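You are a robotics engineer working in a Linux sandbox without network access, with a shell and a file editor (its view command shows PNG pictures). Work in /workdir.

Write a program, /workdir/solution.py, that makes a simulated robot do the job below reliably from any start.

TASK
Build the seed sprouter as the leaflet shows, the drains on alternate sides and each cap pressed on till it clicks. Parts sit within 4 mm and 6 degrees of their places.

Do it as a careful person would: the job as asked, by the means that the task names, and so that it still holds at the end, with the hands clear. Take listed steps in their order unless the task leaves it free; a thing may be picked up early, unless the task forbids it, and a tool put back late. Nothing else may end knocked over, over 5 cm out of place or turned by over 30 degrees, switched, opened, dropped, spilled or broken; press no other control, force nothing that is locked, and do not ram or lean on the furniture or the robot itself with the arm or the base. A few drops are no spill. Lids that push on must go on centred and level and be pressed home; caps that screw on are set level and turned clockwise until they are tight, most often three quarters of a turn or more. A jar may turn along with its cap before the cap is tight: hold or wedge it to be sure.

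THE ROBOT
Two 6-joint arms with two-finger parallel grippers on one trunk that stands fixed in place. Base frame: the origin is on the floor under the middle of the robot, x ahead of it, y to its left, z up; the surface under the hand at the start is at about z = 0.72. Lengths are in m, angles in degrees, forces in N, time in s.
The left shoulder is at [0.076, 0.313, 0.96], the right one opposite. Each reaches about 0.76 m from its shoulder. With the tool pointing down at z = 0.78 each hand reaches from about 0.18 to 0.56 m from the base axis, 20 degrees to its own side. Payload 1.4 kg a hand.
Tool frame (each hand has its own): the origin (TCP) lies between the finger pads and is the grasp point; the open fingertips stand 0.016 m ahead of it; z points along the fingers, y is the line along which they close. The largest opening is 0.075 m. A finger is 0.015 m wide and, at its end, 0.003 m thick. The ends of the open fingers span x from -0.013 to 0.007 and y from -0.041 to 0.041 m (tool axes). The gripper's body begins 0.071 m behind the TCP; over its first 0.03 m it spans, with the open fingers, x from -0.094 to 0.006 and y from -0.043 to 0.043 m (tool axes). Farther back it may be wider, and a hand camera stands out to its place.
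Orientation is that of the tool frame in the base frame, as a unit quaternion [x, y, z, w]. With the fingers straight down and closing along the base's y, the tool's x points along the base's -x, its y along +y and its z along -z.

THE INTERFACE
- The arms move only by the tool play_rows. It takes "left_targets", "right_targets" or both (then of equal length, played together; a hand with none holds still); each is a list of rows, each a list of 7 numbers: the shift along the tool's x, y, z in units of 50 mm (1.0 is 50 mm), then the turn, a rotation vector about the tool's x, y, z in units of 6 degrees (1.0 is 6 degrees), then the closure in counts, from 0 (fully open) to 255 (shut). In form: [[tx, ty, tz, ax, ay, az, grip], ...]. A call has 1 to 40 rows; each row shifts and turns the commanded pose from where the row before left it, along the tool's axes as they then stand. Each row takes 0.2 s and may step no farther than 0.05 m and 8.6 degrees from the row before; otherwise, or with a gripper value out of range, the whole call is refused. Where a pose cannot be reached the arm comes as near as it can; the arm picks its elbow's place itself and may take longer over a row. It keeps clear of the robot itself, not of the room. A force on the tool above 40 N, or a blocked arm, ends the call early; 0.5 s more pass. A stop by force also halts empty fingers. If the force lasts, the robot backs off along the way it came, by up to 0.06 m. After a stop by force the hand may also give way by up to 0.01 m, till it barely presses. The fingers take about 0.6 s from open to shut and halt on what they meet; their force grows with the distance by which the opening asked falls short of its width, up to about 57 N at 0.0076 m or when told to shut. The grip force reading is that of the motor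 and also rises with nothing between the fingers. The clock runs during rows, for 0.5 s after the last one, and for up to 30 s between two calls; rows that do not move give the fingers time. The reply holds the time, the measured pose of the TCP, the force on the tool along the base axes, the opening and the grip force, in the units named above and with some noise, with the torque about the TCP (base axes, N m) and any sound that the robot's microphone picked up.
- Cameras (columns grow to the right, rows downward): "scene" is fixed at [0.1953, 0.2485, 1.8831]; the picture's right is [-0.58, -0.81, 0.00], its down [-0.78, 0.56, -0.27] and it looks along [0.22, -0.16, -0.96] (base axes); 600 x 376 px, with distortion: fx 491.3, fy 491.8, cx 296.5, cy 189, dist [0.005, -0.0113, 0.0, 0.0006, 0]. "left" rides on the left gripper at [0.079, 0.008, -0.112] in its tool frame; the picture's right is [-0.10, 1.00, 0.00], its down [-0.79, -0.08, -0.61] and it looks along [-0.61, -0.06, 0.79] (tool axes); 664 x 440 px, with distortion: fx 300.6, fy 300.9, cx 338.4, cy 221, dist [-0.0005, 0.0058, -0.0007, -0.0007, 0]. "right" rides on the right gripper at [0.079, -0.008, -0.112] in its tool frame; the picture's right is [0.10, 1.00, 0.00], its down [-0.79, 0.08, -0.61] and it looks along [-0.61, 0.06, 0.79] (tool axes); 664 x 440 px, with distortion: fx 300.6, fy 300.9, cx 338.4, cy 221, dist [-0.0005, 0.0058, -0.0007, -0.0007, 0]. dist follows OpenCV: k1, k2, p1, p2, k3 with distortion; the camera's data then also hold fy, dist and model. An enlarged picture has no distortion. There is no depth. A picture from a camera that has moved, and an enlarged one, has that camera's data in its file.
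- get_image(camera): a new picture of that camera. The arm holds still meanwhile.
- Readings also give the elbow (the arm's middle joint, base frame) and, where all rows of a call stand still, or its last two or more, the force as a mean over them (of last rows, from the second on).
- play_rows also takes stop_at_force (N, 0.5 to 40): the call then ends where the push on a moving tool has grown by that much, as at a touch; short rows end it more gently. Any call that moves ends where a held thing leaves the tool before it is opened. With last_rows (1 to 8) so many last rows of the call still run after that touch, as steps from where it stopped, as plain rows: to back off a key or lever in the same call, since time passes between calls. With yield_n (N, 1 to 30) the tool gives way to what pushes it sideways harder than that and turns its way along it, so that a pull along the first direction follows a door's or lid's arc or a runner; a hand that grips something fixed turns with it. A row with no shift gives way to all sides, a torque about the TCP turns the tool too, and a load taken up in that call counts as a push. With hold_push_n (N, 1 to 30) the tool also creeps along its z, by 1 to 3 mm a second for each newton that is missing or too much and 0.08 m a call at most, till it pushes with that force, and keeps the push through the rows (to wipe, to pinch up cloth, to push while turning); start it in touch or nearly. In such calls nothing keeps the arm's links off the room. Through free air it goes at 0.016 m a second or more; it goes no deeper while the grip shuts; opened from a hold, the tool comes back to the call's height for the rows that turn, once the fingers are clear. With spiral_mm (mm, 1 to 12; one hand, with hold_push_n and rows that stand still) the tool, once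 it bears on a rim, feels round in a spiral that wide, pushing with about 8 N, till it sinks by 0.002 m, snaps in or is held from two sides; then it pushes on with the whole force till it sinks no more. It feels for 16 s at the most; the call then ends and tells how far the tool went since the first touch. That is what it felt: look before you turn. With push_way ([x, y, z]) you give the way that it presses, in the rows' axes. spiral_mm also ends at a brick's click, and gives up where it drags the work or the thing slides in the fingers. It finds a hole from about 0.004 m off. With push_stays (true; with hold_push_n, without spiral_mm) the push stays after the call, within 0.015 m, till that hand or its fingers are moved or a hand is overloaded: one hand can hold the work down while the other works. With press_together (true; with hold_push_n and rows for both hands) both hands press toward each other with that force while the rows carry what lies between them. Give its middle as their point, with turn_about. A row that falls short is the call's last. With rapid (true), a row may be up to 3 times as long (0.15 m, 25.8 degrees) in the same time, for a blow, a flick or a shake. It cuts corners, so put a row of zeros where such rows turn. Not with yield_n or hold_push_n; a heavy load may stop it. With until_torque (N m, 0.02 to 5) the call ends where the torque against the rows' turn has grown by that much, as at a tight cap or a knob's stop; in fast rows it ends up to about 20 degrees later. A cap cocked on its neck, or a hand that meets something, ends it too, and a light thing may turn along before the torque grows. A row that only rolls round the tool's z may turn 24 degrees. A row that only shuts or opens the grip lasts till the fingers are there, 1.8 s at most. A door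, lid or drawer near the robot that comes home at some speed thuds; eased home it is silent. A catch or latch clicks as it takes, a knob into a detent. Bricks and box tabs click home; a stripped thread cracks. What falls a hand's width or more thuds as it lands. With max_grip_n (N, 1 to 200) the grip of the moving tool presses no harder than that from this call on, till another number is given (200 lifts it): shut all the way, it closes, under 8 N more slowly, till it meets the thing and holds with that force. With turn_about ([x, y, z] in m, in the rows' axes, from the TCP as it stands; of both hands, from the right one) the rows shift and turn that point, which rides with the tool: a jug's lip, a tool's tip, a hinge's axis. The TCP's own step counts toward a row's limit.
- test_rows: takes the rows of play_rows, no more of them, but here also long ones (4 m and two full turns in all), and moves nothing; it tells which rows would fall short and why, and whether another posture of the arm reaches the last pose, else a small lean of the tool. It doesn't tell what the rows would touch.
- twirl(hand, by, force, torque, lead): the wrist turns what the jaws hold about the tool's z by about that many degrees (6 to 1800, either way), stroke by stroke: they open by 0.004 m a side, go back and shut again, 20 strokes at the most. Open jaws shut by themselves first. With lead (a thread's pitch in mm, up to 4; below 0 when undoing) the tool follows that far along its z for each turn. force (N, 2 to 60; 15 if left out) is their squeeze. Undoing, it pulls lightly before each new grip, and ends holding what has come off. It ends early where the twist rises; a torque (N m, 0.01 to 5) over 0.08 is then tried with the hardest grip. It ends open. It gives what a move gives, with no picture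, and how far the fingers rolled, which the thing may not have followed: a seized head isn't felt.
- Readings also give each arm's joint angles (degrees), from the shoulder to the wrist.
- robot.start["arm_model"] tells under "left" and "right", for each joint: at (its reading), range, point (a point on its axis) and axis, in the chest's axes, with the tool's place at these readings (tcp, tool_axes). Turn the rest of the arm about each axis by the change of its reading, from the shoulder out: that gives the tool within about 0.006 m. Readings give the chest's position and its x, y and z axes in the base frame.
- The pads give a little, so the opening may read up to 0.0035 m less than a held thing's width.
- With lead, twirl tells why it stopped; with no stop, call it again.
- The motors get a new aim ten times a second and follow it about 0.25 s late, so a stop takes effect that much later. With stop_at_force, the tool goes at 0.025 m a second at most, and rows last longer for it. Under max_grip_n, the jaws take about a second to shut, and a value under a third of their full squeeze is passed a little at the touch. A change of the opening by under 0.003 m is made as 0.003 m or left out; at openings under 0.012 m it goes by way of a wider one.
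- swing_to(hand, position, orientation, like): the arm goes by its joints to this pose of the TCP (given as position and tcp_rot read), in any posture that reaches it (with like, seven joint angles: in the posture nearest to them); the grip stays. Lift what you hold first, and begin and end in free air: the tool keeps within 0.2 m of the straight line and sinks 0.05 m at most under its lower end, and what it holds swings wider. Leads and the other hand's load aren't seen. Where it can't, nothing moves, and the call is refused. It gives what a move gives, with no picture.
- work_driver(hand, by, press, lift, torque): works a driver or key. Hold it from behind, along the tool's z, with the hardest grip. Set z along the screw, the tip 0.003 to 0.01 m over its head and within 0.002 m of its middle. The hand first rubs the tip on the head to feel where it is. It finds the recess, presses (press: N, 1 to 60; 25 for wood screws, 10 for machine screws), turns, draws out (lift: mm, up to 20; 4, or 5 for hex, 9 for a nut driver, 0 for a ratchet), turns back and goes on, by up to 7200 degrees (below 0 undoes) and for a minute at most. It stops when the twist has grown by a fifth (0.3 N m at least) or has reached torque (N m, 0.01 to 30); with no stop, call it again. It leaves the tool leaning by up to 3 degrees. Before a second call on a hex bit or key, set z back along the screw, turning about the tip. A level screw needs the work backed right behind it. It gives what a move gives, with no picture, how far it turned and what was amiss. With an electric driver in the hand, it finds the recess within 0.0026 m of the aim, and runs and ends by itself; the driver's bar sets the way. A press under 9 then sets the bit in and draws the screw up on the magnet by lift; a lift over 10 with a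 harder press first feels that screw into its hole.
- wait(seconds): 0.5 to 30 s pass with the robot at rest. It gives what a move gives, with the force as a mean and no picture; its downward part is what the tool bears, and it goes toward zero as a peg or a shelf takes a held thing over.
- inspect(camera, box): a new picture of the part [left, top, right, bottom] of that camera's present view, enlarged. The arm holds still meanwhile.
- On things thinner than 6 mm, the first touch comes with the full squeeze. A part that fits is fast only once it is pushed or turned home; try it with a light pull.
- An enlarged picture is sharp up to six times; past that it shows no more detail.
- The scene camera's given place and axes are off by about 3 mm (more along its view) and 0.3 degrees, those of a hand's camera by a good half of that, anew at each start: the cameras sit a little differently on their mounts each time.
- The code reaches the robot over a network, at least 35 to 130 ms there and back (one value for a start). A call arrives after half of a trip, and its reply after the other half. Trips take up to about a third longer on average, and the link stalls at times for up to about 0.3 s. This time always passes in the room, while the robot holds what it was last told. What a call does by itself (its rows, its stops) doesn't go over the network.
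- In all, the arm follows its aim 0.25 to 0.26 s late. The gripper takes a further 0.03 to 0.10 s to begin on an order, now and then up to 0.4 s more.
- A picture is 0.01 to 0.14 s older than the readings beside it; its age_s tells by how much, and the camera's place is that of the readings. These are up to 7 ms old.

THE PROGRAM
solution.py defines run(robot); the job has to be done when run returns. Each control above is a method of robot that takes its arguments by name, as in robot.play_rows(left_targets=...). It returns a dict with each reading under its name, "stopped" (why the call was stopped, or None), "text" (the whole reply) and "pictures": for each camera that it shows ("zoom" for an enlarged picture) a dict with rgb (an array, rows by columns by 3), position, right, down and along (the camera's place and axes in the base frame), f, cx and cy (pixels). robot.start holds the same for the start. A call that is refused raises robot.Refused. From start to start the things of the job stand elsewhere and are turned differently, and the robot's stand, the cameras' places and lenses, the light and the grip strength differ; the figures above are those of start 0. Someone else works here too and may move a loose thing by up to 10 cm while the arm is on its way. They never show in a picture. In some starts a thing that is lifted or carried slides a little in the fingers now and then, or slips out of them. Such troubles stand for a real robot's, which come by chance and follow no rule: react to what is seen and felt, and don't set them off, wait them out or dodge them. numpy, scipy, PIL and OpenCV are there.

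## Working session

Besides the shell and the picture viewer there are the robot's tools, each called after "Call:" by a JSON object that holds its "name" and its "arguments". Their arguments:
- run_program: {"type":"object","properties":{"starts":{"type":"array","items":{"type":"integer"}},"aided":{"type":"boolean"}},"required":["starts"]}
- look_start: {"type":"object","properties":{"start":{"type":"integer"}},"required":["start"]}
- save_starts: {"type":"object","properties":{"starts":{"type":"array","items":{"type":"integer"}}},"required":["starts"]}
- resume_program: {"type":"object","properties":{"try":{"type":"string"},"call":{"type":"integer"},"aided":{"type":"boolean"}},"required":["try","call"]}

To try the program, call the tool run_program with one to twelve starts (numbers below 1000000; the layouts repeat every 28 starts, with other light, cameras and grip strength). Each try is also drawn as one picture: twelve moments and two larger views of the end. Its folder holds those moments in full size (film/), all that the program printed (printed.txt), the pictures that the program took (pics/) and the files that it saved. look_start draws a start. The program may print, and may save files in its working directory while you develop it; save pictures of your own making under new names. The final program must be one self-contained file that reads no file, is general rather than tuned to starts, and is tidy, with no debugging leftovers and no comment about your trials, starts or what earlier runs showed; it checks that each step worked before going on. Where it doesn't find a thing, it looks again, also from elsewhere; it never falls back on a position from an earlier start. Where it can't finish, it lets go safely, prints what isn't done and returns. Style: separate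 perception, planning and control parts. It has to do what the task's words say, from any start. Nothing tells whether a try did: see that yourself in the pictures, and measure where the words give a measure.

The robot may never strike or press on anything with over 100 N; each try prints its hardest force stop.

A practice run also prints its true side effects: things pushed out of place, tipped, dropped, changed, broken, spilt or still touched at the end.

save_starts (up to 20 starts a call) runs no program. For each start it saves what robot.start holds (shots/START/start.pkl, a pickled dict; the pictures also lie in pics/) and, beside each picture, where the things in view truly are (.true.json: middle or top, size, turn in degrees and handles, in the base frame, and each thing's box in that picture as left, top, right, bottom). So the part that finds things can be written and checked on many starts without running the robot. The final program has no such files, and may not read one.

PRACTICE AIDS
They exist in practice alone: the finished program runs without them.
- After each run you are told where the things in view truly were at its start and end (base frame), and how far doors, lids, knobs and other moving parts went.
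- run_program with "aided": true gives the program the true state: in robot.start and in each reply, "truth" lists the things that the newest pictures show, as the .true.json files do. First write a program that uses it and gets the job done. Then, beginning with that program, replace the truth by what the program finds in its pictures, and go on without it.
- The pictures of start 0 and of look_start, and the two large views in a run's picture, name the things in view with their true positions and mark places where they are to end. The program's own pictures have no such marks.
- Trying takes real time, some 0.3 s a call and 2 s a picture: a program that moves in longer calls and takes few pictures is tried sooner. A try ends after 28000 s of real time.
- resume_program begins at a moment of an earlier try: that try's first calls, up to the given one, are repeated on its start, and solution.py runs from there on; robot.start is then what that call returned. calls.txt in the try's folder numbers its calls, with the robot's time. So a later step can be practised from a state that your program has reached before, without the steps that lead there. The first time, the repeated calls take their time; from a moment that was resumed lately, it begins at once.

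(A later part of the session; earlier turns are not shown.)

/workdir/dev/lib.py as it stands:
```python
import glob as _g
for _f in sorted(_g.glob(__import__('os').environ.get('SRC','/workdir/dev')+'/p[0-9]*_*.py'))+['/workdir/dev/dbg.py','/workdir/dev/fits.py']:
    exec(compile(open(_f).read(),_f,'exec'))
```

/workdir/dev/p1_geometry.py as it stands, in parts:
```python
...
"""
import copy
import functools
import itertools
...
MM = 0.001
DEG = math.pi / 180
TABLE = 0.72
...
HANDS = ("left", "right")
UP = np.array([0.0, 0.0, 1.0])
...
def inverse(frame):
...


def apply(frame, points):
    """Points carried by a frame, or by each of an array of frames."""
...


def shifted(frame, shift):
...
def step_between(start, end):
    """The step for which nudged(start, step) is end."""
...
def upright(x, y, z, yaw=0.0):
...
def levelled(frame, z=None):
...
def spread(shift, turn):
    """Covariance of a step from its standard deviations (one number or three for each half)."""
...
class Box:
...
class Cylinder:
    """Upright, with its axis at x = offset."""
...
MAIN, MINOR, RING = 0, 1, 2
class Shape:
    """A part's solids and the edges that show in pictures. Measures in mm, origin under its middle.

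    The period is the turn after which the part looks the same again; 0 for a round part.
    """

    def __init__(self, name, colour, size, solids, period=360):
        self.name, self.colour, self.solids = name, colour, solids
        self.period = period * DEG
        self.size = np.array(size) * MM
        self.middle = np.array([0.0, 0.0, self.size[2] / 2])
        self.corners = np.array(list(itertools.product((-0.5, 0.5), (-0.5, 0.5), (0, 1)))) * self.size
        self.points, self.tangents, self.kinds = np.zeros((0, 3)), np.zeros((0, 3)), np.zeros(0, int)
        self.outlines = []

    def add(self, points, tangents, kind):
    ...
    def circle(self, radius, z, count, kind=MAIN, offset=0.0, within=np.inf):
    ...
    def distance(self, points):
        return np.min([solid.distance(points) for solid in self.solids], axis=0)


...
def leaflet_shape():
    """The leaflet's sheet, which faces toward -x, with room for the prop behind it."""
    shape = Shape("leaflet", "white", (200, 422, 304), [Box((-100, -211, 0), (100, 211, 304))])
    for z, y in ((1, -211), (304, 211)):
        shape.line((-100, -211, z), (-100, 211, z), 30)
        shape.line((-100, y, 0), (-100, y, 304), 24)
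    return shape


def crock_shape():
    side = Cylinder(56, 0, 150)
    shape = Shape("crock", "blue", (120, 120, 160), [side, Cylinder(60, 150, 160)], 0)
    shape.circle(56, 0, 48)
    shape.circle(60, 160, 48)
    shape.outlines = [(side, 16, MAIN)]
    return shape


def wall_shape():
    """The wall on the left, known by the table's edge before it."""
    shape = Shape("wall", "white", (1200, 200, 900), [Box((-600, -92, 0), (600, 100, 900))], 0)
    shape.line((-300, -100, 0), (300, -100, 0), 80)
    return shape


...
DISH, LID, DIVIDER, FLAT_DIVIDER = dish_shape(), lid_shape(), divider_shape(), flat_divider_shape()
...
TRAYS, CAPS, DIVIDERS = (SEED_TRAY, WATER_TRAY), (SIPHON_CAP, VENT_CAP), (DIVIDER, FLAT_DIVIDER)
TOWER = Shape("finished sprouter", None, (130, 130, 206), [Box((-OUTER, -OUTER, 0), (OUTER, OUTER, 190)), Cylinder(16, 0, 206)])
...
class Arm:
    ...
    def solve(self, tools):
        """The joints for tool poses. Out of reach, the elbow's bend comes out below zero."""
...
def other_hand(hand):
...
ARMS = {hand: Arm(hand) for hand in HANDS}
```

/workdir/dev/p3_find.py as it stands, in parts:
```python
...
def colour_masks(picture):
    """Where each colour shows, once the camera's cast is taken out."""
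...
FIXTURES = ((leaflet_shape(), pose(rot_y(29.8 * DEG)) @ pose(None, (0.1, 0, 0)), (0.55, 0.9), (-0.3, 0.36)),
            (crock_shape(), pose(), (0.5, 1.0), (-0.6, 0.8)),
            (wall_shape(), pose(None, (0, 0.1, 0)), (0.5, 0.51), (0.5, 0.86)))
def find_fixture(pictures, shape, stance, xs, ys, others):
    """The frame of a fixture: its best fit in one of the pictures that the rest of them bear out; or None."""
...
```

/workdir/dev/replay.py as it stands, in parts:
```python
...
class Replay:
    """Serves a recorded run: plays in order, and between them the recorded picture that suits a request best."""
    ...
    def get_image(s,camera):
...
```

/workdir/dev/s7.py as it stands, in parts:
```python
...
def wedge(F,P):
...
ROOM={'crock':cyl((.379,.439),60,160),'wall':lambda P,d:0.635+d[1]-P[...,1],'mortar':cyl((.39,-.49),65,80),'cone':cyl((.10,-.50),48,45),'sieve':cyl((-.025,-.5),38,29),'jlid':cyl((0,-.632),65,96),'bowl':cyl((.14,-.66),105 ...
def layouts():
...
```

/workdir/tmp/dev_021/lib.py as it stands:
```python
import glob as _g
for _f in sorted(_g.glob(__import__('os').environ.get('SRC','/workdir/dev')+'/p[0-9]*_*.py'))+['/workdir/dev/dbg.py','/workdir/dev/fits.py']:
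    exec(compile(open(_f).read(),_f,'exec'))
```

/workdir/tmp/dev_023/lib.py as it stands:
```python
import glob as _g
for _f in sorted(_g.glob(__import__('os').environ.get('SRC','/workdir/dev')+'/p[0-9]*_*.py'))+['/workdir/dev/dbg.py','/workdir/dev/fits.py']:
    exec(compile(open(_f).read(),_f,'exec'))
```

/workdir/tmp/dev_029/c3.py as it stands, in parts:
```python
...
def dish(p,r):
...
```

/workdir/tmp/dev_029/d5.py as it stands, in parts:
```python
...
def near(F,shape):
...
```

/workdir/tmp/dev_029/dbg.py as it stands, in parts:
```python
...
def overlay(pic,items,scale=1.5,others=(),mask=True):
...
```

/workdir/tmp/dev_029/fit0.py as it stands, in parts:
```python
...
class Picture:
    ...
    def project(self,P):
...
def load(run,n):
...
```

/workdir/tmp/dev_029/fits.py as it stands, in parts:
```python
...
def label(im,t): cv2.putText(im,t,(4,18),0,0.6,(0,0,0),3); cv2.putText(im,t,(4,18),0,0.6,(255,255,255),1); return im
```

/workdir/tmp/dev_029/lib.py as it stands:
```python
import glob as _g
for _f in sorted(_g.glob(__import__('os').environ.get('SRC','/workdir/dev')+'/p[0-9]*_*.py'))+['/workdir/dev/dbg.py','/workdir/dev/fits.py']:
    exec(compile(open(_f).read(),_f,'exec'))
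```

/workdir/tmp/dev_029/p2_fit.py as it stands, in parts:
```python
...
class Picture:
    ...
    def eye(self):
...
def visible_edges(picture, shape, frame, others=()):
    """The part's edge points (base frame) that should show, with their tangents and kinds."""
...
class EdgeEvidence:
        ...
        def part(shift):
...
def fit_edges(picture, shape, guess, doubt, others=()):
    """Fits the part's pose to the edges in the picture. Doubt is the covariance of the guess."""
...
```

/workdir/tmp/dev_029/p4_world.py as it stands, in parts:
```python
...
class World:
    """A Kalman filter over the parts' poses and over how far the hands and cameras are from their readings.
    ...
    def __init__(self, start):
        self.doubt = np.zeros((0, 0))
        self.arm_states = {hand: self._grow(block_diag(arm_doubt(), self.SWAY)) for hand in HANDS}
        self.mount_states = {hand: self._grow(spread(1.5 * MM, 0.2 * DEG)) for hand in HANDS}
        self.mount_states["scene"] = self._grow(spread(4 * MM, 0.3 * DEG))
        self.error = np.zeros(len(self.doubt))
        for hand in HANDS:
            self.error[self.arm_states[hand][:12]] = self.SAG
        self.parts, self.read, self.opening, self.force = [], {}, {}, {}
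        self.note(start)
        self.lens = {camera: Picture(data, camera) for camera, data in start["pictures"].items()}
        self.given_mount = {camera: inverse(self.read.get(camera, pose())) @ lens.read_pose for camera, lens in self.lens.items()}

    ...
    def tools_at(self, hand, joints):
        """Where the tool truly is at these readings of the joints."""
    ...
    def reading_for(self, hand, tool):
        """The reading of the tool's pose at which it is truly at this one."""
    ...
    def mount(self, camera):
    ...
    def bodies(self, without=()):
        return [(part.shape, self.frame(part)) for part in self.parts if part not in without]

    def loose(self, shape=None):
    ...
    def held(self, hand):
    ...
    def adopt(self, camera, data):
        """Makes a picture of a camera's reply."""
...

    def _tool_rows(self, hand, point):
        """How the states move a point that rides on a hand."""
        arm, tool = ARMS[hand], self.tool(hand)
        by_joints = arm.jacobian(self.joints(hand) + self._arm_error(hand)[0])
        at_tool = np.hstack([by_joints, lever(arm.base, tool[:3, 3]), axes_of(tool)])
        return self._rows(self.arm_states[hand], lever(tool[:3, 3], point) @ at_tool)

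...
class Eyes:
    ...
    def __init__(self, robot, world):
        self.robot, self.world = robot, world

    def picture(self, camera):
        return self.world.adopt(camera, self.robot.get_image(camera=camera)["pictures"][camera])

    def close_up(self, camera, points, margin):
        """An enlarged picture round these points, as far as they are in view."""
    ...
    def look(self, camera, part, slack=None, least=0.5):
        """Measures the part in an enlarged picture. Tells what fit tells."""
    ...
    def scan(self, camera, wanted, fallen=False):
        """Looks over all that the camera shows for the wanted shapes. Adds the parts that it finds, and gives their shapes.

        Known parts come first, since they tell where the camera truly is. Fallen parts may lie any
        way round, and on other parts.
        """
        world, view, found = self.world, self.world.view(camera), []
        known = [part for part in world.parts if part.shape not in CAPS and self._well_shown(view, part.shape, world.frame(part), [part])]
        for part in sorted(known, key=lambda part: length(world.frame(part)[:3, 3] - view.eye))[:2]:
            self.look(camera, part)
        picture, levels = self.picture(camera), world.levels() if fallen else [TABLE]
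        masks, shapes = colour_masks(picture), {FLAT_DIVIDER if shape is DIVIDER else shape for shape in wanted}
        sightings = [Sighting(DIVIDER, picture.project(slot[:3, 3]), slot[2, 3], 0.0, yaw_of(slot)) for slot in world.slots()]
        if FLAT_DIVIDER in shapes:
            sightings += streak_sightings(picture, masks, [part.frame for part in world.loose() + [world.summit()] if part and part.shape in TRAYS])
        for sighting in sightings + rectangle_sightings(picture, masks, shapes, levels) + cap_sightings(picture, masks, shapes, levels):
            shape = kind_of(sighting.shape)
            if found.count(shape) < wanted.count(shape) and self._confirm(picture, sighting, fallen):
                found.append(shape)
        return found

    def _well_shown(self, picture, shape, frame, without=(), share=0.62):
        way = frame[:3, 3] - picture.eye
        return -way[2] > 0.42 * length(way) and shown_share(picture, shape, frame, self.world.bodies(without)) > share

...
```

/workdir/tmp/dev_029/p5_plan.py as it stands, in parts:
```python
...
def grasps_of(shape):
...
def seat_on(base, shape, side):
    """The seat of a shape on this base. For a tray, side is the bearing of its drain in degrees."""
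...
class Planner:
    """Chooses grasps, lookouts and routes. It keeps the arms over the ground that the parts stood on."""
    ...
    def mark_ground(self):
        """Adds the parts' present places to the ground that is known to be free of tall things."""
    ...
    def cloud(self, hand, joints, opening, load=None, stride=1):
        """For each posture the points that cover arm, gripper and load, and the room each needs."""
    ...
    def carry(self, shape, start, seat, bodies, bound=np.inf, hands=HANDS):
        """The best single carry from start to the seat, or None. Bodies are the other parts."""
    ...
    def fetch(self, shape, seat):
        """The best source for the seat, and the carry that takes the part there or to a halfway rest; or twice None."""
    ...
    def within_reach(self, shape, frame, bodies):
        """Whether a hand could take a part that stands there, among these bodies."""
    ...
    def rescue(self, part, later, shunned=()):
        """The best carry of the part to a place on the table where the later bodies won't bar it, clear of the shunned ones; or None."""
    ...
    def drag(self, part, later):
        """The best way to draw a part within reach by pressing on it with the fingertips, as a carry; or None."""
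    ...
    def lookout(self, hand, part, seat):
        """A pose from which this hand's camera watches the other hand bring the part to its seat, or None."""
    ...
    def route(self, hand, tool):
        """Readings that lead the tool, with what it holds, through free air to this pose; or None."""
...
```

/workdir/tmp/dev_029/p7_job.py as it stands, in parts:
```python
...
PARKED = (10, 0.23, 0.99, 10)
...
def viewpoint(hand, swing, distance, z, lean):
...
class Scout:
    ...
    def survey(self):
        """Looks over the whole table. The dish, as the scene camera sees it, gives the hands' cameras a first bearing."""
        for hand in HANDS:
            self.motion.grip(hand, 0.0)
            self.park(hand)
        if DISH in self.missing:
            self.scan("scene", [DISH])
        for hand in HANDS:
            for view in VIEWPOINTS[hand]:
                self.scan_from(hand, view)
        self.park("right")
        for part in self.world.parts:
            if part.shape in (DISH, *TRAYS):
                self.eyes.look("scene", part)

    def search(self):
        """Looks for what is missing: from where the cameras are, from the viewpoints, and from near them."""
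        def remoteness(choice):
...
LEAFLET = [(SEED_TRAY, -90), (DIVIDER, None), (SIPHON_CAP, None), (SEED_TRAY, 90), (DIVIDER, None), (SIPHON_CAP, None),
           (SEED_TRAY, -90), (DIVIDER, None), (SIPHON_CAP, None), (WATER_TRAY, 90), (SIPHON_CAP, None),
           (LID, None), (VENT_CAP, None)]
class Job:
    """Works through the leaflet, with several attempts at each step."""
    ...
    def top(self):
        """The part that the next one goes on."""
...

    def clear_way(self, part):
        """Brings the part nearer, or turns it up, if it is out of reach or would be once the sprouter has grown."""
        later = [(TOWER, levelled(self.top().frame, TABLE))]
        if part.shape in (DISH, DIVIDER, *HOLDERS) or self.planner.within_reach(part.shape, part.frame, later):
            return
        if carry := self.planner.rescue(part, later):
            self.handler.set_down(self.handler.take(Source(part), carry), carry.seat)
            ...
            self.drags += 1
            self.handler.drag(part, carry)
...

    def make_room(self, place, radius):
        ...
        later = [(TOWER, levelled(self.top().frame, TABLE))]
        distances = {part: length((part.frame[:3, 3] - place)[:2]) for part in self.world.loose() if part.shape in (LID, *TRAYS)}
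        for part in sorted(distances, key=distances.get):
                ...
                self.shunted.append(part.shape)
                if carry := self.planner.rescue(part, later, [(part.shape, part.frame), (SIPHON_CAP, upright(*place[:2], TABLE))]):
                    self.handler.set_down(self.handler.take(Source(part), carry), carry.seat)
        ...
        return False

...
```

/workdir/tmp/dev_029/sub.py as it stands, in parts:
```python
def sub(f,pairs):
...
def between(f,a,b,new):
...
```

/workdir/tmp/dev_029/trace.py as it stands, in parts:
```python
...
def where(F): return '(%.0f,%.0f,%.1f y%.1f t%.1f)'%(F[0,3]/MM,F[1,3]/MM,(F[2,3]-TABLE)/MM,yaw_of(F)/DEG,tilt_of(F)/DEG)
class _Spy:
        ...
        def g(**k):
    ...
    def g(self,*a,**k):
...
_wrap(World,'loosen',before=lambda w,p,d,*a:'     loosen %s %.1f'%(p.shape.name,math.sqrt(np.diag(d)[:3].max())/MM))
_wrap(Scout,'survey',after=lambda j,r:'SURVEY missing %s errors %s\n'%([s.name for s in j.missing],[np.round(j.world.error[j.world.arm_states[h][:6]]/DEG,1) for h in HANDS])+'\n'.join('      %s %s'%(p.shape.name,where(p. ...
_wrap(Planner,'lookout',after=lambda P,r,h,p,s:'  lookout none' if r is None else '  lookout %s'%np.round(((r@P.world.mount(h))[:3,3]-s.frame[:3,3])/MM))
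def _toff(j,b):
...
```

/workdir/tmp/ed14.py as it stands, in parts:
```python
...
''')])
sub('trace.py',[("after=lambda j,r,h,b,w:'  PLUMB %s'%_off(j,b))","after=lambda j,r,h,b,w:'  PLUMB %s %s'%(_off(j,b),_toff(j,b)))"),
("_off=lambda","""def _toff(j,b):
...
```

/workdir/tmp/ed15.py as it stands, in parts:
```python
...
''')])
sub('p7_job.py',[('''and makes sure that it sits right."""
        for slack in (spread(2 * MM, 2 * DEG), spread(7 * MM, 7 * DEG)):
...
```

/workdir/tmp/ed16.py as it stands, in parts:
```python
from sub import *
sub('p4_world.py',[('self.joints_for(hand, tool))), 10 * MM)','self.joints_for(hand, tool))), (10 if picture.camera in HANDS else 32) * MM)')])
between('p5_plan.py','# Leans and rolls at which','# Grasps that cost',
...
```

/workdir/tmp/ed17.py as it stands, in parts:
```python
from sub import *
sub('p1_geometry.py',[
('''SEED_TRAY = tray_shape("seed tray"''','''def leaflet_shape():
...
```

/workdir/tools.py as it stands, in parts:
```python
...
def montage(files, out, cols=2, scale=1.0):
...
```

```bash
cd /workdir/dev && cat > s9.py <<'E'
from s7 import *
def pics_of(run):
    out,parts,err=pickle.load(open(f'/workdir/tmp/survey_{run}.pkl','rb')); P=[]
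    for o in out:
        F=o['final']; p=Picture(dict(rgb=o['rgb'],right=F[:3,0],down=F[:3,1],along=F[:3,2],position=F[:3,3],f=o['focal'][0],fy=o['focal'][1],cx=o['centre'][0]+.5,cy=o['centre'][1]+.5,dist=o['lens']),o['camera'])
        p.hidden=o['hidden']; P.append(p)
    return P,[(shp(n,s),F) for n,s,F in parts]
if __name__=='__main__':
  L=layouts(); skip=int(os.environ.get('SKIP',0))
  for run in sys.argv[1:]:
    P,others=pics_of(run); F,dish=L[int(run.split('start')[1])%28]; line=run[9:]; P=P[skip:]; others=list(others)
    for (shape,stance,xs,ys),true in zip(FIXTURES,(F,upright(dish[0]+.379,dish[1]+.439,TABLE),upright(0.5,dish[1]+.635,TABLE))):
        t=time.time(); G=find_fixture(P,shape,stance,xs,ys,others)
        if G is None: line+=' | %s NONE %.0fs'%(shape.name,time.time()-t); continue
        ch=[fit_edges(p,shape,G,spread(4*MM,0.5*DEG),others) for p in P]; e=step_between(true@stance,G)
        line+=' | %s (%.0f,%.0f,%.1f) %.0f %.0fs'%(shape.name[:4],e[0]/MM,e[1]/MM,e[5]/DEG,sum(c.seen*(c.main-0.8) for c in ch),time.time()-t)
        others.append((shape,G))
    print(line,flush=True)
E
R=$(ls ../runs | grep -E "^0(22|23|29|30)"); (SKIP=1 timeout 560 python3 s9.py $R > ../tmp/r1.txt 2>&1 &) ; timeout 560 python3 s9.py $R
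```

```text
56 | leaf (-0,0,0.0) 94 4s | croc (-2,0,-0.0) 8 1s | wall (0,-1,-0.0) 38 1s
57 | leaf (-1,1,0.5) 67 5s | crock NONE 3s | wall (-0,-1,-0.0) 40 0s
58 | leaf (-0,0,0.0) 93 4s | crock NONE 7s | wall (0,11,0.0) 26 0s
59 | leaf (-0,0,0.0) 76 5s | crock NONE 6s | wall (-0,-1,-0.0) 46 0s
60 | leaf (-0,-0,-0.0) 84 5s | crock NONE 6s | wall (0,1,-0.0) 48 0s
61 | leaf (-0,0,0.1) 69 4s | crock NONE 5s | wall (-0,-1,-0.0) 41 0s
62 | leaf (-0,-0,-0.0) 85 6s | crock NONE 6s | wall (-0,-2,-0.0) 50 0s
63 | leaf (0,0,0.0) 84 5s | crock NONE 5s | wall (-0,-0,-0.0) 42 0s
64 | leaf (-0,-0,-0.0) 98 4s | crock NONE 7s | wall (-0,0,-0.0) 39 1s
65 | leaf (-0,-0,-0.0) 87 5s | crock NONE 5s | wall (0,0,-0.0) 55 1s
66 | leaf (-0,0,-0.0) 86 4s | crock NONE 7s | wall (0,1,-0.0) 55 1s
67 | leaf (-0,0,0.0) 93 5s | croc (-1,-1,-0.0) 16 1s | wall (-0,-1,0.0) 40 0s
14 | leaf (-0,0,-0.0) 91 5s | crock NONE 5s | wall (-0,13,-0.0) 22 1s
15 | leaf (-1,-0,-0.0) 91 4s | crock NONE 4s | wall (0,-2,-0.0) 42 0s
16 | leaf (-1,-0,-0.0) 89 4s | crock NONE 4s | wall (0,2,-0.0) 51 1s
17 | leaf (-0,0,0.0) 61 3s | crock NONE 4s | wall (-0,1,-0.0) 48 0s
18 | leaf (-0,0,0.0) 49 4s | crock NONE 8s | wall (0,-1,-0.0) 36 0s
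19 | leaf (-0,0,0.0) 100 4s | crock NONE 5s | wall (-0,-1,0.0) 33 2s
20 | leaf (-0,0,-0.0) 82 5s | crock NONE 5s | wall (0,2,0.0) 55 0s
21 | leaf (-0,-0,0.0) 82 4s | crock NONE 5s | wall (-0,-1,-0.0) 62 1s
22 | leaf (-0,0,-0.0) 96 5s | crock NONE 6s | wall (-0,-1,-0.0) 47 1s
23 | leaf (-0,0,-0.0) 93 4s | crock NONE 5s | wall (-0,0,-0.0) 49 1s
24 | leaf (-0,-0,0.0) 80 4s | crock NONE 6s | wall (-0,2,-0.0) 42 0s
25 | leaf (-1,0,-0.0) 76 3s | crock NONE 5s | wall (0,1,-0.1) 45 0s
71 | leaf (5,5,0.4) 52 5s | crock NONE 3s | wall (-0,-1,-0.0) 45 0s
80 | leaf (-0,-1,0.2) 84 4s | crock NONE 5s | wall (0,-1,-0.1) 43 1s
68 | leaf (-0,0,-0.0) 78 5s | crock NONE 5s | wall (0,0,-0.0) 35 2s
70 | leaf (-1,-0,0.2) 83 6s | crock NONE 6s | wall (-0,12,-0.1) 17 1s
72 | leaf (-2,-2,-0.3) 93 4s | crock NONE 4s | wall (0,-1,-0.0) 50 0s
73 | leaf (2,-1,2.0) 55 4s | crock NONE 4s | wall (-0,2,0.0) 44 1s
74 | leaf (1,11,-0.8) 19 4s | crock NONE 5s | wall (0,3,0.0) 40 0s
75 | leaf (-0,-2,-0.2) 99 5s | croc (-2,-1,-0.0) 10 2s | wall (-0,-2,-0.0) 36 1s
77 | leaf (5,9,0.6) 28 5s | crock NONE 5s | wall (-0,0,-0.0) 56 1s
79 | leaf (6,6,-0.0) 76 3s | crock NONE 3s | wall (-0,-1,-0.0) 40 0s
88 | leaf (1,7,0.2) 81 5s | crock NONE 7s | wall (-0,-0,-0.0) 44 0s
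89 | leaf (-2,-4,-0.7) 66 3s | crock NONE 5s | wall (0,-2,0.0) 34 0s
92 | leaf (-3,-4,-0.3) 99 5s | crock NONE 7s | wall (-0,-1,-0.0) 45 1s
93 | leaf (1,3,-0.0) 89 5s | crock NONE 5s | wall (-0,3,-0.0) 53 1s
```

```bash
cd /workdir/dev && cat > s10.py <<'E'
from s9 import *
L=layouts(); D=[]
for run in sys.argv[1:]:
    P,others=pics_of(run); F,dish=L[int(run.split('start')[1])%28]; G=upright(dish[0]+.379,dish[1]+.439,TABLE); others.append((FIXTURES[0][0],F@FIXTURES[0][1]))
    D+=[(p,G,others) for p in P if len(visible_edges(p,FIXTURES[1][0],G,others)[0])>50]
def mk(rb,rs,rt,h):
    side=Cylinder(rs,0,h-25); s=Shape('crock','blue',(120,120,160),[Cylinder(min(rb,rs),0,h),Cylinder(rt,h-10,h)],0); s.circle(rb,0,48); s.circle(rt,h,48,MINOR); s.outlines=[(side,20,MAIN)]; return s
def score(*x):
    s=mk(*x); f=[fit_edges(p,s,G,spread(3*MM,0.5*DEG),o) for p,G,o in D]; return round(np.mean([g.score for g in f]),4),round(np.mean([g.main for g in f]),3)
x=[56,56,60,160]; best=score(*x); print(len(D),x,best)
for step in (2,1,0.5):
    better=True
    while better:
        better=False
        for i,d in itertools.product(range(4),(-1,1)):
            y=list(x); y[i]+=d*step; s=score(*y)
            if s[0]>best[0]: x,best,better=y,s,True
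print(x,best); s=mk(*x); ims=[]
for p,G,o in D[:18]:
    f=fit_edges(p,s,G,spread(3*MM,0.5*DEG),o); im=overlay(p,[(s,f.frame)],1.0,o); c=np.clip(p.project(apply(G,s.middle)).astype(int),(110,110),(p.width-110,p.height-110)); ims.append(label(im[c[1]-110:c[1]+110,c[0]-110:c[0]+110].copy(),'%.2f'%f.main))
montage(ims,'/workdir/tmp/a.png',6)
E
python3 s10.py 022_start56 022_start59 022_start60 023_start20 023_start22 030_start92; cut -c1-100 ../tmp/r1.txt | awk -F'|' '{printf "%s%s%s;", $1,$2,$4}'
```

```text
22 [56, 56, 60, 160] (np.float64(0.7741), np.float64(0.859))
[57, 57.5, 59.5, 160.0] (np.float64(0.8384), np.float64(0.945))
56  leaf (-7,-1,-0.3) 35 2s  wall (0,-1,-0.0) 35 1s;57  leaf (-3,-17,0.2) 16 7s  wall (-0,2,-0.0) 35 1s;58  leaf (2,-2,-0.4) 71 12s  wall (-0,2,-0.0) 39 1s;59  leaf (2,-4,-0.5) 58 12s  wall (0,0,-0.0) 32 1s;60  leaf (2,-1,-0.6) 65 3s  wall (0,2,-0.1) 41 1s;61  leaf (-4,-8,-0.1) 62 6s  wall (0,-1,-0.1) 32 1s;62  leaf (2,-7,0.2) 68 7s  wall (-0,-0,-0.1) 41 1s;63  leaf (-6,-3,-0.1) 45 12s  wall (0,0,-0.0) 31 1s;64  leaf (1,-4,-0.7) 73 3s  wall (-0,0,-0.0) 39 1s;65  leaf (-0,-7,-0.7) 73 2s  wall (0,2,-0.0) 50 1s;66  leaf (2,-4,-0.4) 70 9s  wall (0,1,-0.0) 47 1s;67  leaf (6,-5,-0.0) 67 9s  wall (-0,3,-0.0) 35 0s;14  leaf (6,-11,0.2) 17 7s  wall (0,-0,-0.0) 33 1s;15  leaf (2,-5,-0.2) 70 7s  wall (0,1,-0.0) 34 1s;16  leaf (-1,-2,-0.8) 70 2s  wall (0,2,-0.0) 45 1s;17  leaf (1,8,0.0) 40 12s  wall (0,1,-0.0) 32 1s;18  leaf (-4,-9,-0.8) 70 2s  wall (0,2,-0.0) 30 1s;19  leaf (-8,-4,-0.5) 41 3s  wall (-0,-1,0.0) 28 2s;20  leaf (3,-1,-0.9) 60 2s  wall (0,2,0.0) 43 1s;21  leaf (-1,-4,-0.7) 62 3s  wall (0,2,-0.1) 48 1s;22  leaf (5,-8,0.6) 57 14s  wall (0,-4,-0.0) 36 1s;23  leaf (-2,-1,0.2) 68 11s  wall (0,-0,-0.1) 33 1s;24  leaf (4,-0,0.1) 62 3s  wall (0,1,-0.0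) 27 1s;25  leaf (-1,1,0.6) 45 13s  wall (0,-4,-0.0) 32 1s;71  leaf (2,-7,-0.4) 70 9s  wall (0,-1,-0.0) 34 1s;80  leaf (1,-3,0.6) 64 7s  wall (0,-3,-0.1) 28 1s;68  leaf (0,-4,0.1) 59 7s  wall (0,0,-0.0) 28 1s;70  leaf (2,-4,0.1) 68 10s  wall (0,-1,-0.0) 33 1s;72  leaf (-0,-3,-0.6) 69 2s  wall (0,1,-0.1) 45 0s;73  leaf (2,11,0.5) 59 6s  wall (-0,2,-0.0) 33 1s;74  leaf (-4,-6,-0.8) 69 2s  wall (0,4,-0.0) 31 1s;75  leaf (4,-8,-0.2) 61 7s  wall (0,-2,-0.0) 27 1s;77  leaf (-1,-1,-0.4) 66 2s  wall (0,2,-0.1) 48 1s;79  leaf (4,-1,0.0) 72 7s  wall (0,-0,-0.1) 33 1s;88  leaf (-6,4,-0.4) 49 4s  wall (-0,3,-0.1) 40 1s;89  leaf (0,-0,-0.8) 60 11s  wall (0,2,-0.1) 31 1s;
```

View /workdir/tmp/a.png

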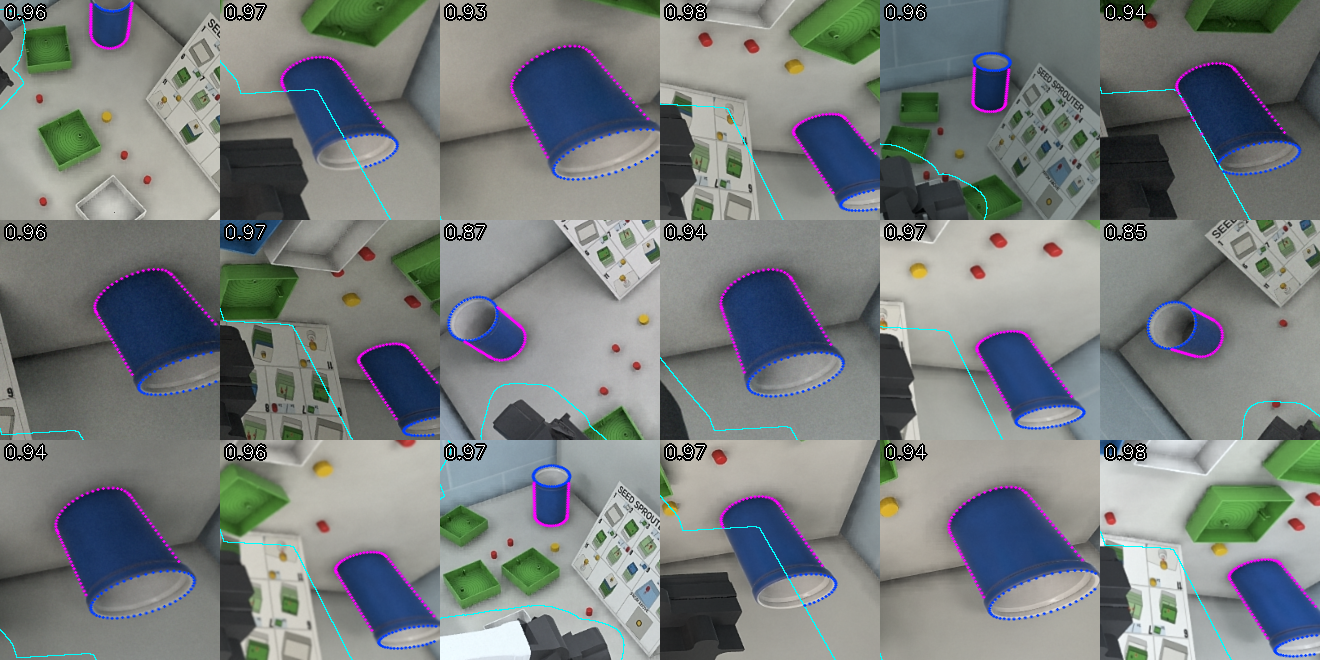

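```bash
cd /workdir/dev && cat > s11.py <<'E'
from s7 import *
L=layouts(); ims=[]; cams=[]
for run in sys.argv[1:]:
    lay=int(run.split('start')[1])%28
    fs=sorted(glob.glob(f'/workdir/runs/{run}/film/*.png'))
    if lay not in L or len(fs)<2: continue
    F,dish=L[lay]; p=load(run,0) if False else None
    d=json.load(open(f'/workdir/runs/{run}/pics/000_scene.json')); d['rgb']=cv2.imread(f'/workdir/runs/{run}/pics/000_scene.png')[:,:,::-1].copy(); p=Picture(d,'scene'); cams.append(p.eye[1]-dish[1])
    a,b=(cv2.resize(cv2.imread(f),(p.width,p.height)) for f in (fs[0],fs[-1]))
    m=np.zeros(a.shape[:2],np.uint8); cv2.fillConvexPoly(m,p.project(apply(F,[(0,-.2,0),(0,.2,0),(.15,.2,.26),(.15,-.2,.26)])).astype(np.int32),1)
    m&=(a.max(2)>70)&(b.max(2)>70)
    diff=(np.abs(a.astype(int)-b).max(2)>25)[m>0].mean() if m.sum()>100 else -1
    if diff>0.12: print(run,lay,'%.2f'%diff,end='; '); ims.append(label(cv2.resize(np.hstack([a,b]),(520,163)),run))
print(len(sys.argv)-1,'runs; scene cam y max',max(cams)); montage(ims[:24],'/workdir/tmp/a.png',3)
E
python3 s11.py $(ls ../runs | grep -E "^0(1[1-9]|2[0-689]|30)")
```

```text
011_start3 3 0.34; 014_start3 3 0.18; 020_start3 3 0.19; 021_start3 3 0.19; 022_start64 8 0.65; 030_start89 5 0.23; 030_start92 8 0.74; 118 runs; scene cam y max 0.33157817057709993
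```

View /workdir/tmp/a.png

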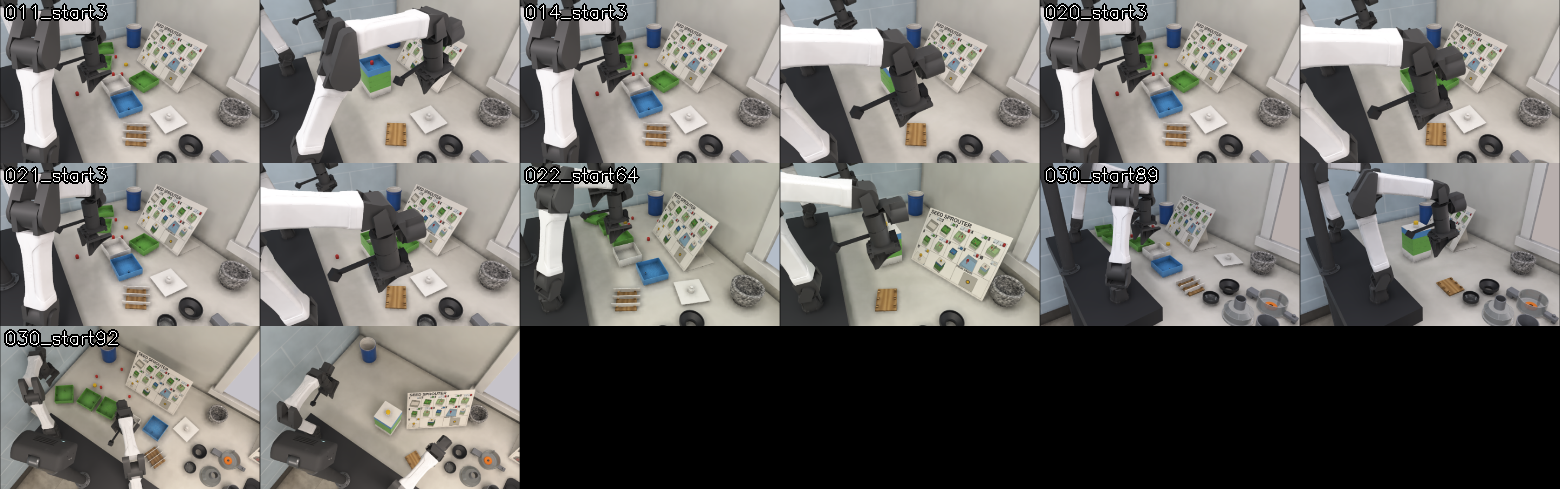

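```bash
cd /workdir && cat > tmp/ed18.py <<'E'
from sub import *
between('p1_geometry.py','def crock_shape():','def wall_shape():','''def crock_shape():
    side = Cylinder(57.5, 0, 135)
    shape = Shape("crock", "blue", (120, 120, 160), [Cylinder(57, 0, 160), Cylinder(59.5, 150, 160)], 0, berth=8)
    shape.circle(57, 0, 48)
    shape.circle(59.5, 160, 48, MINOR)
    shape.outlines = [(side, 20, MAIN)]
    return shape


''')
sub('p1_geometry.py',[
('[Box((-100, -211, 0), (100, 211, 304))])','[Box((-100, -211, 0), (100, 211, 304))], berth=8)'),
('''    The period is the turn after which the part looks the same again; 0 for a round part.
''','''    The period is the turn after which the part looks the same again; 0 for a round part. The berth
    is extra room that is kept round it.
'''),
('solids, period=360):','solids, period=360, berth=0):'),
('        self.period = period * DEG\n','        self.period, self.berth = period * DEG, berth * MM\n'),
('for solid in self.solids], axis=0)','for solid in self.solids], axis=0) - self.berth'),
])
sub('p4_world.py',[
('self.parts, self.read, self.opening, self.force = [], {}, {}, {}','self.parts, self.fixtures, self.read, self.opening, self.force = [], [], {}, {}, {}'),
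('''        return [(part.shape, self.frame(part)) for part in self.parts if part not in without]
''','''        return [(part.shape, self.frame(part)) for part in self.parts if part not in without] + self.fixtures
'''),
('''    def _tool_rows(self''','''    def review(self, picture):
        """Corrects the pose of an earlier picture by all that has been learnt of its camera since."""
        camera = picture.camera
        read = picture.read_pose @ inverse(self.given_mount[camera])
        picture.pose = (self.tools_at(camera, ARMS[camera].solve(read)) if camera in HANDS else read) @ self.mount(camera)
        return picture

    def _tool_rows(self'''),
('''        self.robot, self.world = robot, world

    def picture(self, camera):
        return self.world.adopt(camera, self.robot.get_image(camera=camera)["pictures"][camera])
''','''        self.robot, self.world = robot, world
        self.album = collections.deque(maxlen=12)

    def picture(self, camera):
        return self.world.adopt(camera, self.robot.get_image(camera=camera)["pictures"][camera])
'''),
('''        masks, shapes = colour_masks(picture), {FLAT''','''        self.album.append(picture)
        masks, shapes = colour_masks(picture), {FLAT'''),
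('''    def _well_shown(self''','''    def find_fixtures(self):
        """Finds the tall things round the parts in the pictures of the last scans, so that the arms can keep clear of them."""
        world = self.world
        pictures, world.fixtures = [world.review(picture) for picture in self.album], []
        for shape, *search in FIXTURES:
            frame = find_fixture(pictures, shape, *search, world.bodies())
            world.fixtures += [(shape, frame)] * (frame is not None)

    def _well_shown(self'''),
])
sub('p1_geometry.py',[('import copy\n','import collections\nimport copy\n')])
sub('p7_job.py',[
('''                self.eyes.look("scene", part)

''','''                self.eyes.look("scene", part)
        self.eyes.find_fixtures()

'''),
('''    def clear_way(self, part):
        """Brings the part nearer, or turns it up, if it is out of reach or would be once the sprouter has grown."""
        later = [(TOWER, levelled(self.top().frame, TABLE))]
''','''    def lasting(self):
        """The bodies that will be in the way till the end."""
        return [(TOWER, levelled(self.top().frame, TABLE))] + self.world.fixtures

    def clear_way(self, part):
        """Brings the part nearer, or turns it up, if it is out of reach or would be once the sprouter has grown."""
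        later = self.lasting()
'''),
('''        later = [(TOWER, levelled(self.top().frame, TABLE))]
        distances''','''        distances'''),
('self.planner.rescue(part, later, [(part.shape','self.planner.rescue(part, self.lasting(), [(part.shape'),
])
sub('trace.py',[("""for p in j.world.parts))\n_wrap(Planner,'lookout'""","""for p in j.world.parts)+''.join('\\n      fixture %s %s'%(s.name,where(F)) for s,F in j.world.fixtures))\n_wrap(Planner,'lookout'""")])
E
cd dev && PYTHONPATH=. python3 ../tmp/ed18.py && cat > s12.py <<'E'
from replay import *
from s7 import layouts
L=layouts()
for run in sys.argv[1:]:
    robot=Replay(run); job=Job(robot); t=time.time(); job.scout.survey(); F,dish=L[int(run.split('start')[1])%28]; line=run[9:]
    T={'leaflet':F@FIXTURES[0][1],'crock':upright(dish[0]+.379,dish[1]+.439,TABLE),'wall':upright(0.5,dish[1]+.735,TABLE)}
    for s,G in job.world.fixtures: e=step_between(T[s.name],G); line+=' %s(%.0f,%.0f)'%(s.name[:1],e[0]/MM,e[1]/MM)
    print(line,'%.0fs'%(time.time()-t),end='; ',flush=True)
    w=job.world
    pickle.dump(([(q.shape.name,getattr(q.shape,'slots',None),q.frame) for q in w.parts],[(s.name,G) for s,G in w.fixtures],w.error),open(f'/workdir/tmp/world_{run}.pkl','wb'))
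E
(timeout 570 python3 s12.py $(ls ../runs | grep -E "^0(22|29)") 030_start68 030_start70 030_start72 030_start73 030_start74 > ../tmp/r1.txt 2>&1 &) ; timeout 550 python3 s12.py $(ls ../runs | grep -E "^0(23)") 030_start75 030_start77 030_start79 030_start88 030_start89 030_start92 030_start93; sleep 15; cat ../tmp/r1.txt; cat t4b.py
```

```text
14 l(-0,0) c(2,-1) w(-0,13) 24s; 15 l(-1,-0) c(2,4) w(0,-2) 24s; 16 l(-1,-0) c(-0,0) w(0,2) 26s; 17 l(-0,0) c(1,-1) w(-0,1) 22s; 18 l(-0,0) c(2,4) w(0,-1) 26s; 19 l(-0,0) c(0,2) w(-0,-1) 23s; 20 l(-0,0) c(-2,1) w(-0,2) 28s; 21 l(-0,-0) c(2,2) w(0,-1) 30s; 22 l(-0,0) c(2,1) w(0,-1) 23s; 23 l(-0,0) c(2,-1) w(-0,0) 19s; 24 l(-0,-0) c(3,-2) w(-0,2) 21s; 25 l(-1,0) c(2,-1) w(0,1) 24s; 75 l(-0,-2) c(2,-1) w(-0,-2) 22s; 77 l(5,9) c(4,9) w(-0,0) 34s; 79 l(6,6) c(5,5) w(-0,-1) 19s; 88 l(1,7) c(1,5) w(-0,-0) 17s; 89 l(-2,-4) c(-0,2) w(0,-2) 25s; 92 l(-3,-4) c(-0,-1) w(-0,-1) 19s; 93 l(1,3) c(4,5) w(-0,3) 25s; 56 l(-0,0) c(-0,-0) w(0,-1) 24s; 57 l(-1,1) c(4,-1) w(-0,-1) 26s; 58 l(-0,0) c(1,0) w(0,11) 23s; 59 l(-0,0) c(1,4) w(-0,-1) 21s; 60 l(-0,-0) c(0,-0) w(0,1) 23s; 61 l(-0,0) c(5,6) w(-0,-1) 24s; 62 l(-0,-0) c(3,4) w(-0,-2) 24s; 63 l(0,0) c(2,2) w(-0,-0) 26s; 64 l(-0,-0) c(3,3) w(-0,0) 25s; 65 l(-0,-0) c(3,2) w(0,0) 27s; 66 l(-0,0) c(-1,1) w(-0,1) 22s; 67 l(-0,0) c(-0,-0) w(-0,-1) 23s; 71 l(5,5) c(4,6) w(-0,-1) 26s; 80 l(-0,-1) c(3,-4) w(0,-1) 23s; 68 l(-0,0) c(2,1) w(0,0) 26s; 70 l(-1,-0) c(-0,-1) w(-0,12) 24s; 72 l(-2,-2) c(-1,-2) w(0,-1) 20s; 73 l(-1,1) c(-1,2) w(-0,2) 25s; 74 l(1,11) c(2,7) w(0,3) 22s; from lib import *
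exec(open('layouts.py').read())
def put(w,h,T): w.read[h]=T
REST={h:viewpoint(h,*PARKED) for h in HANDS}
for s in map(int,sys.argv[1:]):
    t0=time.time()
    w=true_world(s); P=Planner(w); P.mark_ground(); top=w.loose(DISH)[0]; top.built=True
    for h in HANDS: put(w,h,REST[h]); w.opening[h]=0.0
    out=[]; later=[(TOWER,top.frame)]
    for sh,side in LEAFLET:
        for p in w.loose():
            if p.shape.colour!='wood' and not P.within_reach(p.shape,p.frame,later):
                c=P.rescue(p,later); tag='rescue'
                if not c and p.shape in (LID,*CAPS): c=P.drag(p,later); tag='drag'
                out.append('[%s %s %s]'%(tag,p.shape.name,c and '%s%.1f/%d'%(c.hand[0],c.cost,round(math.acos(-c.grasp[2,2])/DEG))))
                if c: p.frame=c.seat.frame
        seat=seat_on(top,sh,side); src,c=P.fetch(sh,seat); tag=''
        if not c: out.append('FAIL '+sh.name); continue
        p=src.part
        if src.rest: p.shape=src.rest; p=w.add(sh,p.frame@src.offset,spread(MM,DEG))
        if c.seat.base is None:
            p.frame=c.seat.frame; c2=P.carry(sh,p.frame,seat,w.bodies([p])); tag='R%.1f/%d:'%(c.cost,round(math.acos(-c.grasp[2,2])/DEG)); c=c2
        h=c.hand; o=other_hand(h); lean=math.acos(-c.grasp[2,2])/DEG
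        w.opening[h]=grasps_of(sh).approach
        T=shifted(p.frame@c.grasp,0.07*UP); r1=P.route(h,T); put(w,h,T)
        p.hand=h; p.frame=inverse(c.grasp); w.opening[h]=grasps_of(sh).width
        T=shifted(c.seat.frame@c.grasp,c.seat.entry*UP); r3=P.route(h,T); put(w,h,T)
        L=P.lookout(o,p,c.seat); r2=0
        if L is not None:
            r2=P.route(o,L); put(w,o,L)
            if sh in CAPS: tag+='<%d,%d>'%((visible_edges(w.view(o),DISH,w.dish().frame,w.bodies([w.dish()]))[2]==MAIN).sum(),length(w.camera_pose(o)[:3,3]-c.seat.frame[:3,3])*100)
        put(w,h,shifted(c.seat.frame@c.grasp,c.seat.heights[-1]*UP))
        p.hand=None; p.frame=c.seat.frame; p.built=True
        r4=P.route(o,REST[o]); put(w,o,REST[o]); w.opening[h]=0; r5=P.route(h,REST[h]); put(w,h,REST[h])
        if sh in (LID,*TRAYS): top=p
        out.append('%s%s%s%.1f/%d'%(tag,sh.name[:2],h[0].upper(),c.cost,round(lean))+(' NOLOOK' if L is None else '')+''.join(' NOROUTE%d'%i for i,r in enumerate((r1,r2,r3,r4,r5)) if r is None))
    print(s,' '.join(out),'%.0fs'%(time.time()-t0),flush=True)
```

```bash
cd /workdir/dev && cat > t6.py <<'E'
from s7 import *
from replay import Replay
LAY=layouts()
def surveyed_world(run):
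    w=World(Replay(run).start); parts,fx,err=pickle.load(open(f'/workdir/tmp/world_{run}.pkl','rb'))
    w.error[:]=err
    for n,s,F in parts: w.add(shp(n,s),F,spread(MM,DEG))
    w.fixtures=[({f[0].name:f[0] for f in FIXTURES}[n],G) for n,G in fx]
    return w
def put(w,h,T): w.read[h]=w.reading_for(h,T)
REST={h:viewpoint(h,*PARKED) for h in HANDS}
def simulate(run,w,F,dish):
    t0=time.time(); P=Planner(w); P.mark_ground(); top=w.loose(DISH)[0]; top.built=True; near={}
    def go(h,T,tag):
        r=P.route(h,T)
        if r is None: out.append('NOROUTE-'+tag)
        else:
            pts,room=P.cloud(h,ARMS[h].solve(r),w.opening[h],w.held(h),stride=3)
            for name,f in [('leaflet',lambda Q,d:wedge(F,Q))]+list(ROOM.items()):
                near[name]=min(near.get(name,(1e9,)),((f(pts,dish)-room).min()/MM,len(out)))
        put(w,h,T)
    for h in HANDS: put(w,h,REST[h]); w.opening[h]=0.0
    out=[]; later=[(TOWER,top.frame)]+w.fixtures
    def move(p,c,heights=0.07):
        h=c.hand; w.opening[h]=grasps_of(p.shape).approach; go(h,shifted(p.frame@c.grasp,0.07*UP),'pick')
        p.hand=h; p.frame=inverse(c.grasp); w.opening[h]=grasps_of(p.shape).width; go(h,shifted(c.seat.frame@c.grasp,c.seat.entry*UP),'carry')
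    def done(p,c):
        h=c.hand; put(w,h,shifted(c.seat.frame@c.grasp,c.seat.heights[-1]*UP)); p.hand=None; p.frame=c.seat.frame
        go(other_hand(h),REST[other_hand(h)],'park'); w.opening[h]=0; go(h,REST[h],'park')
    lean=lambda c: round(math.acos(-c.grasp[2,2])/DEG)
    for sh,side in LEAFLET:
        for p in w.loose():
            if p.shape.colour!='wood' and not P.within_reach(p.shape,p.frame,later):
                c=P.rescue(p,later); tag='rescue'
                if c: move(p,c); done(p,c)
                elif p.shape in (LID,*CAPS):
                    c=P.drag(p,later); tag='drag'
                    if c: go(c.hand,shifted(p.frame@c.grasp,0.07*UP),'drag'); p.frame=c.seat.frame; put(w,c.hand,shifted(p.frame@c.grasp,0.07*UP)); go(c.hand,REST[c.hand],'park')
                out.append('[%s %s %s]'%(tag,p.shape.name[:3],c and '%.1f/%d'%(c.cost,lean(c))))
        seat=seat_on(top,sh,side); src,c=P.fetch(sh,seat); tag=''
        if not c: out.append('FAIL-'+sh.name[:3]); continue
        p=src.part
        if src.rest: p.shape=src.rest; p=w.add(sh,p.frame@src.offset,spread(MM,DEG))
        if c.seat.base is None:
            tag='R%.1f/%d:'%(c.cost,lean(c)); move(p,c); done(p,c); c=P.carry(sh,p.frame,seat,w.bodies([p]))
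        move(p,c); o=other_hand(c.hand); Lk=P.lookout(o,p,c.seat)
        if Lk is not None: go(o,Lk,'look')
        done(p,c); p.built=True
        if sh in (LID,*TRAYS): top=p
        out.append(('%s%s%.0f/%d'%(tag,sh.name[:2],c.cost,lean(c)) if c.cost>4 or tag else '.')+(' NOLOOK' if Lk is None else ''))
    print(run[9:],' '.join(out),'|',' '.join('%s %.0f@%d'%(k,*v) for k,v in near.items() if v[0]<30),'%.0fs'%(time.time()-t0),flush=True)
if __name__=='__main__':
    for run in sys.argv[1:]: simulate(run,surveyed_world(run),*LAY[int(run.split('start')[1])%28])
E
(timeout 570 python3 t6.py $(ls ../runs | grep -E "^0(22)") 030_start68 > ../tmp/r1.txt 2>&1 &) ; timeout 560 python3 t6.py $(ls ../runs | grep -E "^0(23)"); sleep 15; cat ../tmp/r1.txt
```

```text
14 . . . . . . . . si4/38 R5.0/0:wa1/20 si6/52 . . |  34s
15 [drag sip 5.0/62] . FAIL-div . . FAIL-div . . FAIL-div si4/49 . si5/52 . . |  21s
16 . . . . . . . . . . si5/30 . ve4/38 | wall 9@10 27s
17 . . . . . . . . si5/38 . si5/49 . . |  26s
18 . . . . . . . . . wa5/20 . . . |  30s
19 . . . . . . . . . wa4/0 si5/49 . ve4/38 | wall 25@6 32s
20 . FAIL-div . . FAIL-div . R6.4/40:se2/10 FAIL-div . . si5/45 . . |  28s
21 . . . . . . R8.2/36:se2/10 . si5/38 . si5/45 . . |  40s
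22 . . . . . . . . . R5.2/0:wa1/20 si6/52 . ve6/52 | wall 28@5 37s
23 . . . . . . . . . . si4/38 . . |  32s
24 [drag sip 5.9/66] . . . . . . . . . . si6/52 . . | wall 20@7 25s
25 [rescue sip 10.2/55] [rescue sip 2.9/30] . . . . . . . . . R5.0/0:wa1/20 si6/52 . ve6/52 | wall 11@5 42s
56 . . . . . . . . . R5.1/0:wa1/20 . . . |  34s
57 . . . . . . . . . R5.2/0:wa1/10 si5/45 . . |  34s
58 . . . . . . . . . . . . ve5/38 |  27s
59 . . . . . . R6.4/43:se1/20 . . R5.0/0:wa1/20 si5/45 . . |  43s
60 . . . . . . . . . . si4/38 . ve4/38 | wall 17@6 33s
61 [drag lid 2.6/38] . . . . . . . . si4/45 R4.8/0:wa1/10 si5/49 . . |  33s
62 . . . . . si5/45 . di4/20 si5/52 R5.3/0:wa1/20 si6/38 . . | wall 10@5 48s
63 . . . . . . . . . R5.0/0:wa1/20 . . ve5/52 | wall 16@3 32s
64 [rescue sip 11.5/55] . . . . . . . . . . si4/30 . . |  29s
65 . . . se4/30 . . . . si4/45 . si5/38 . ve5/38 |  44s
66 . FAIL-div . . FAIL-div . . FAIL-div . . si5/45 . . |  31s
```

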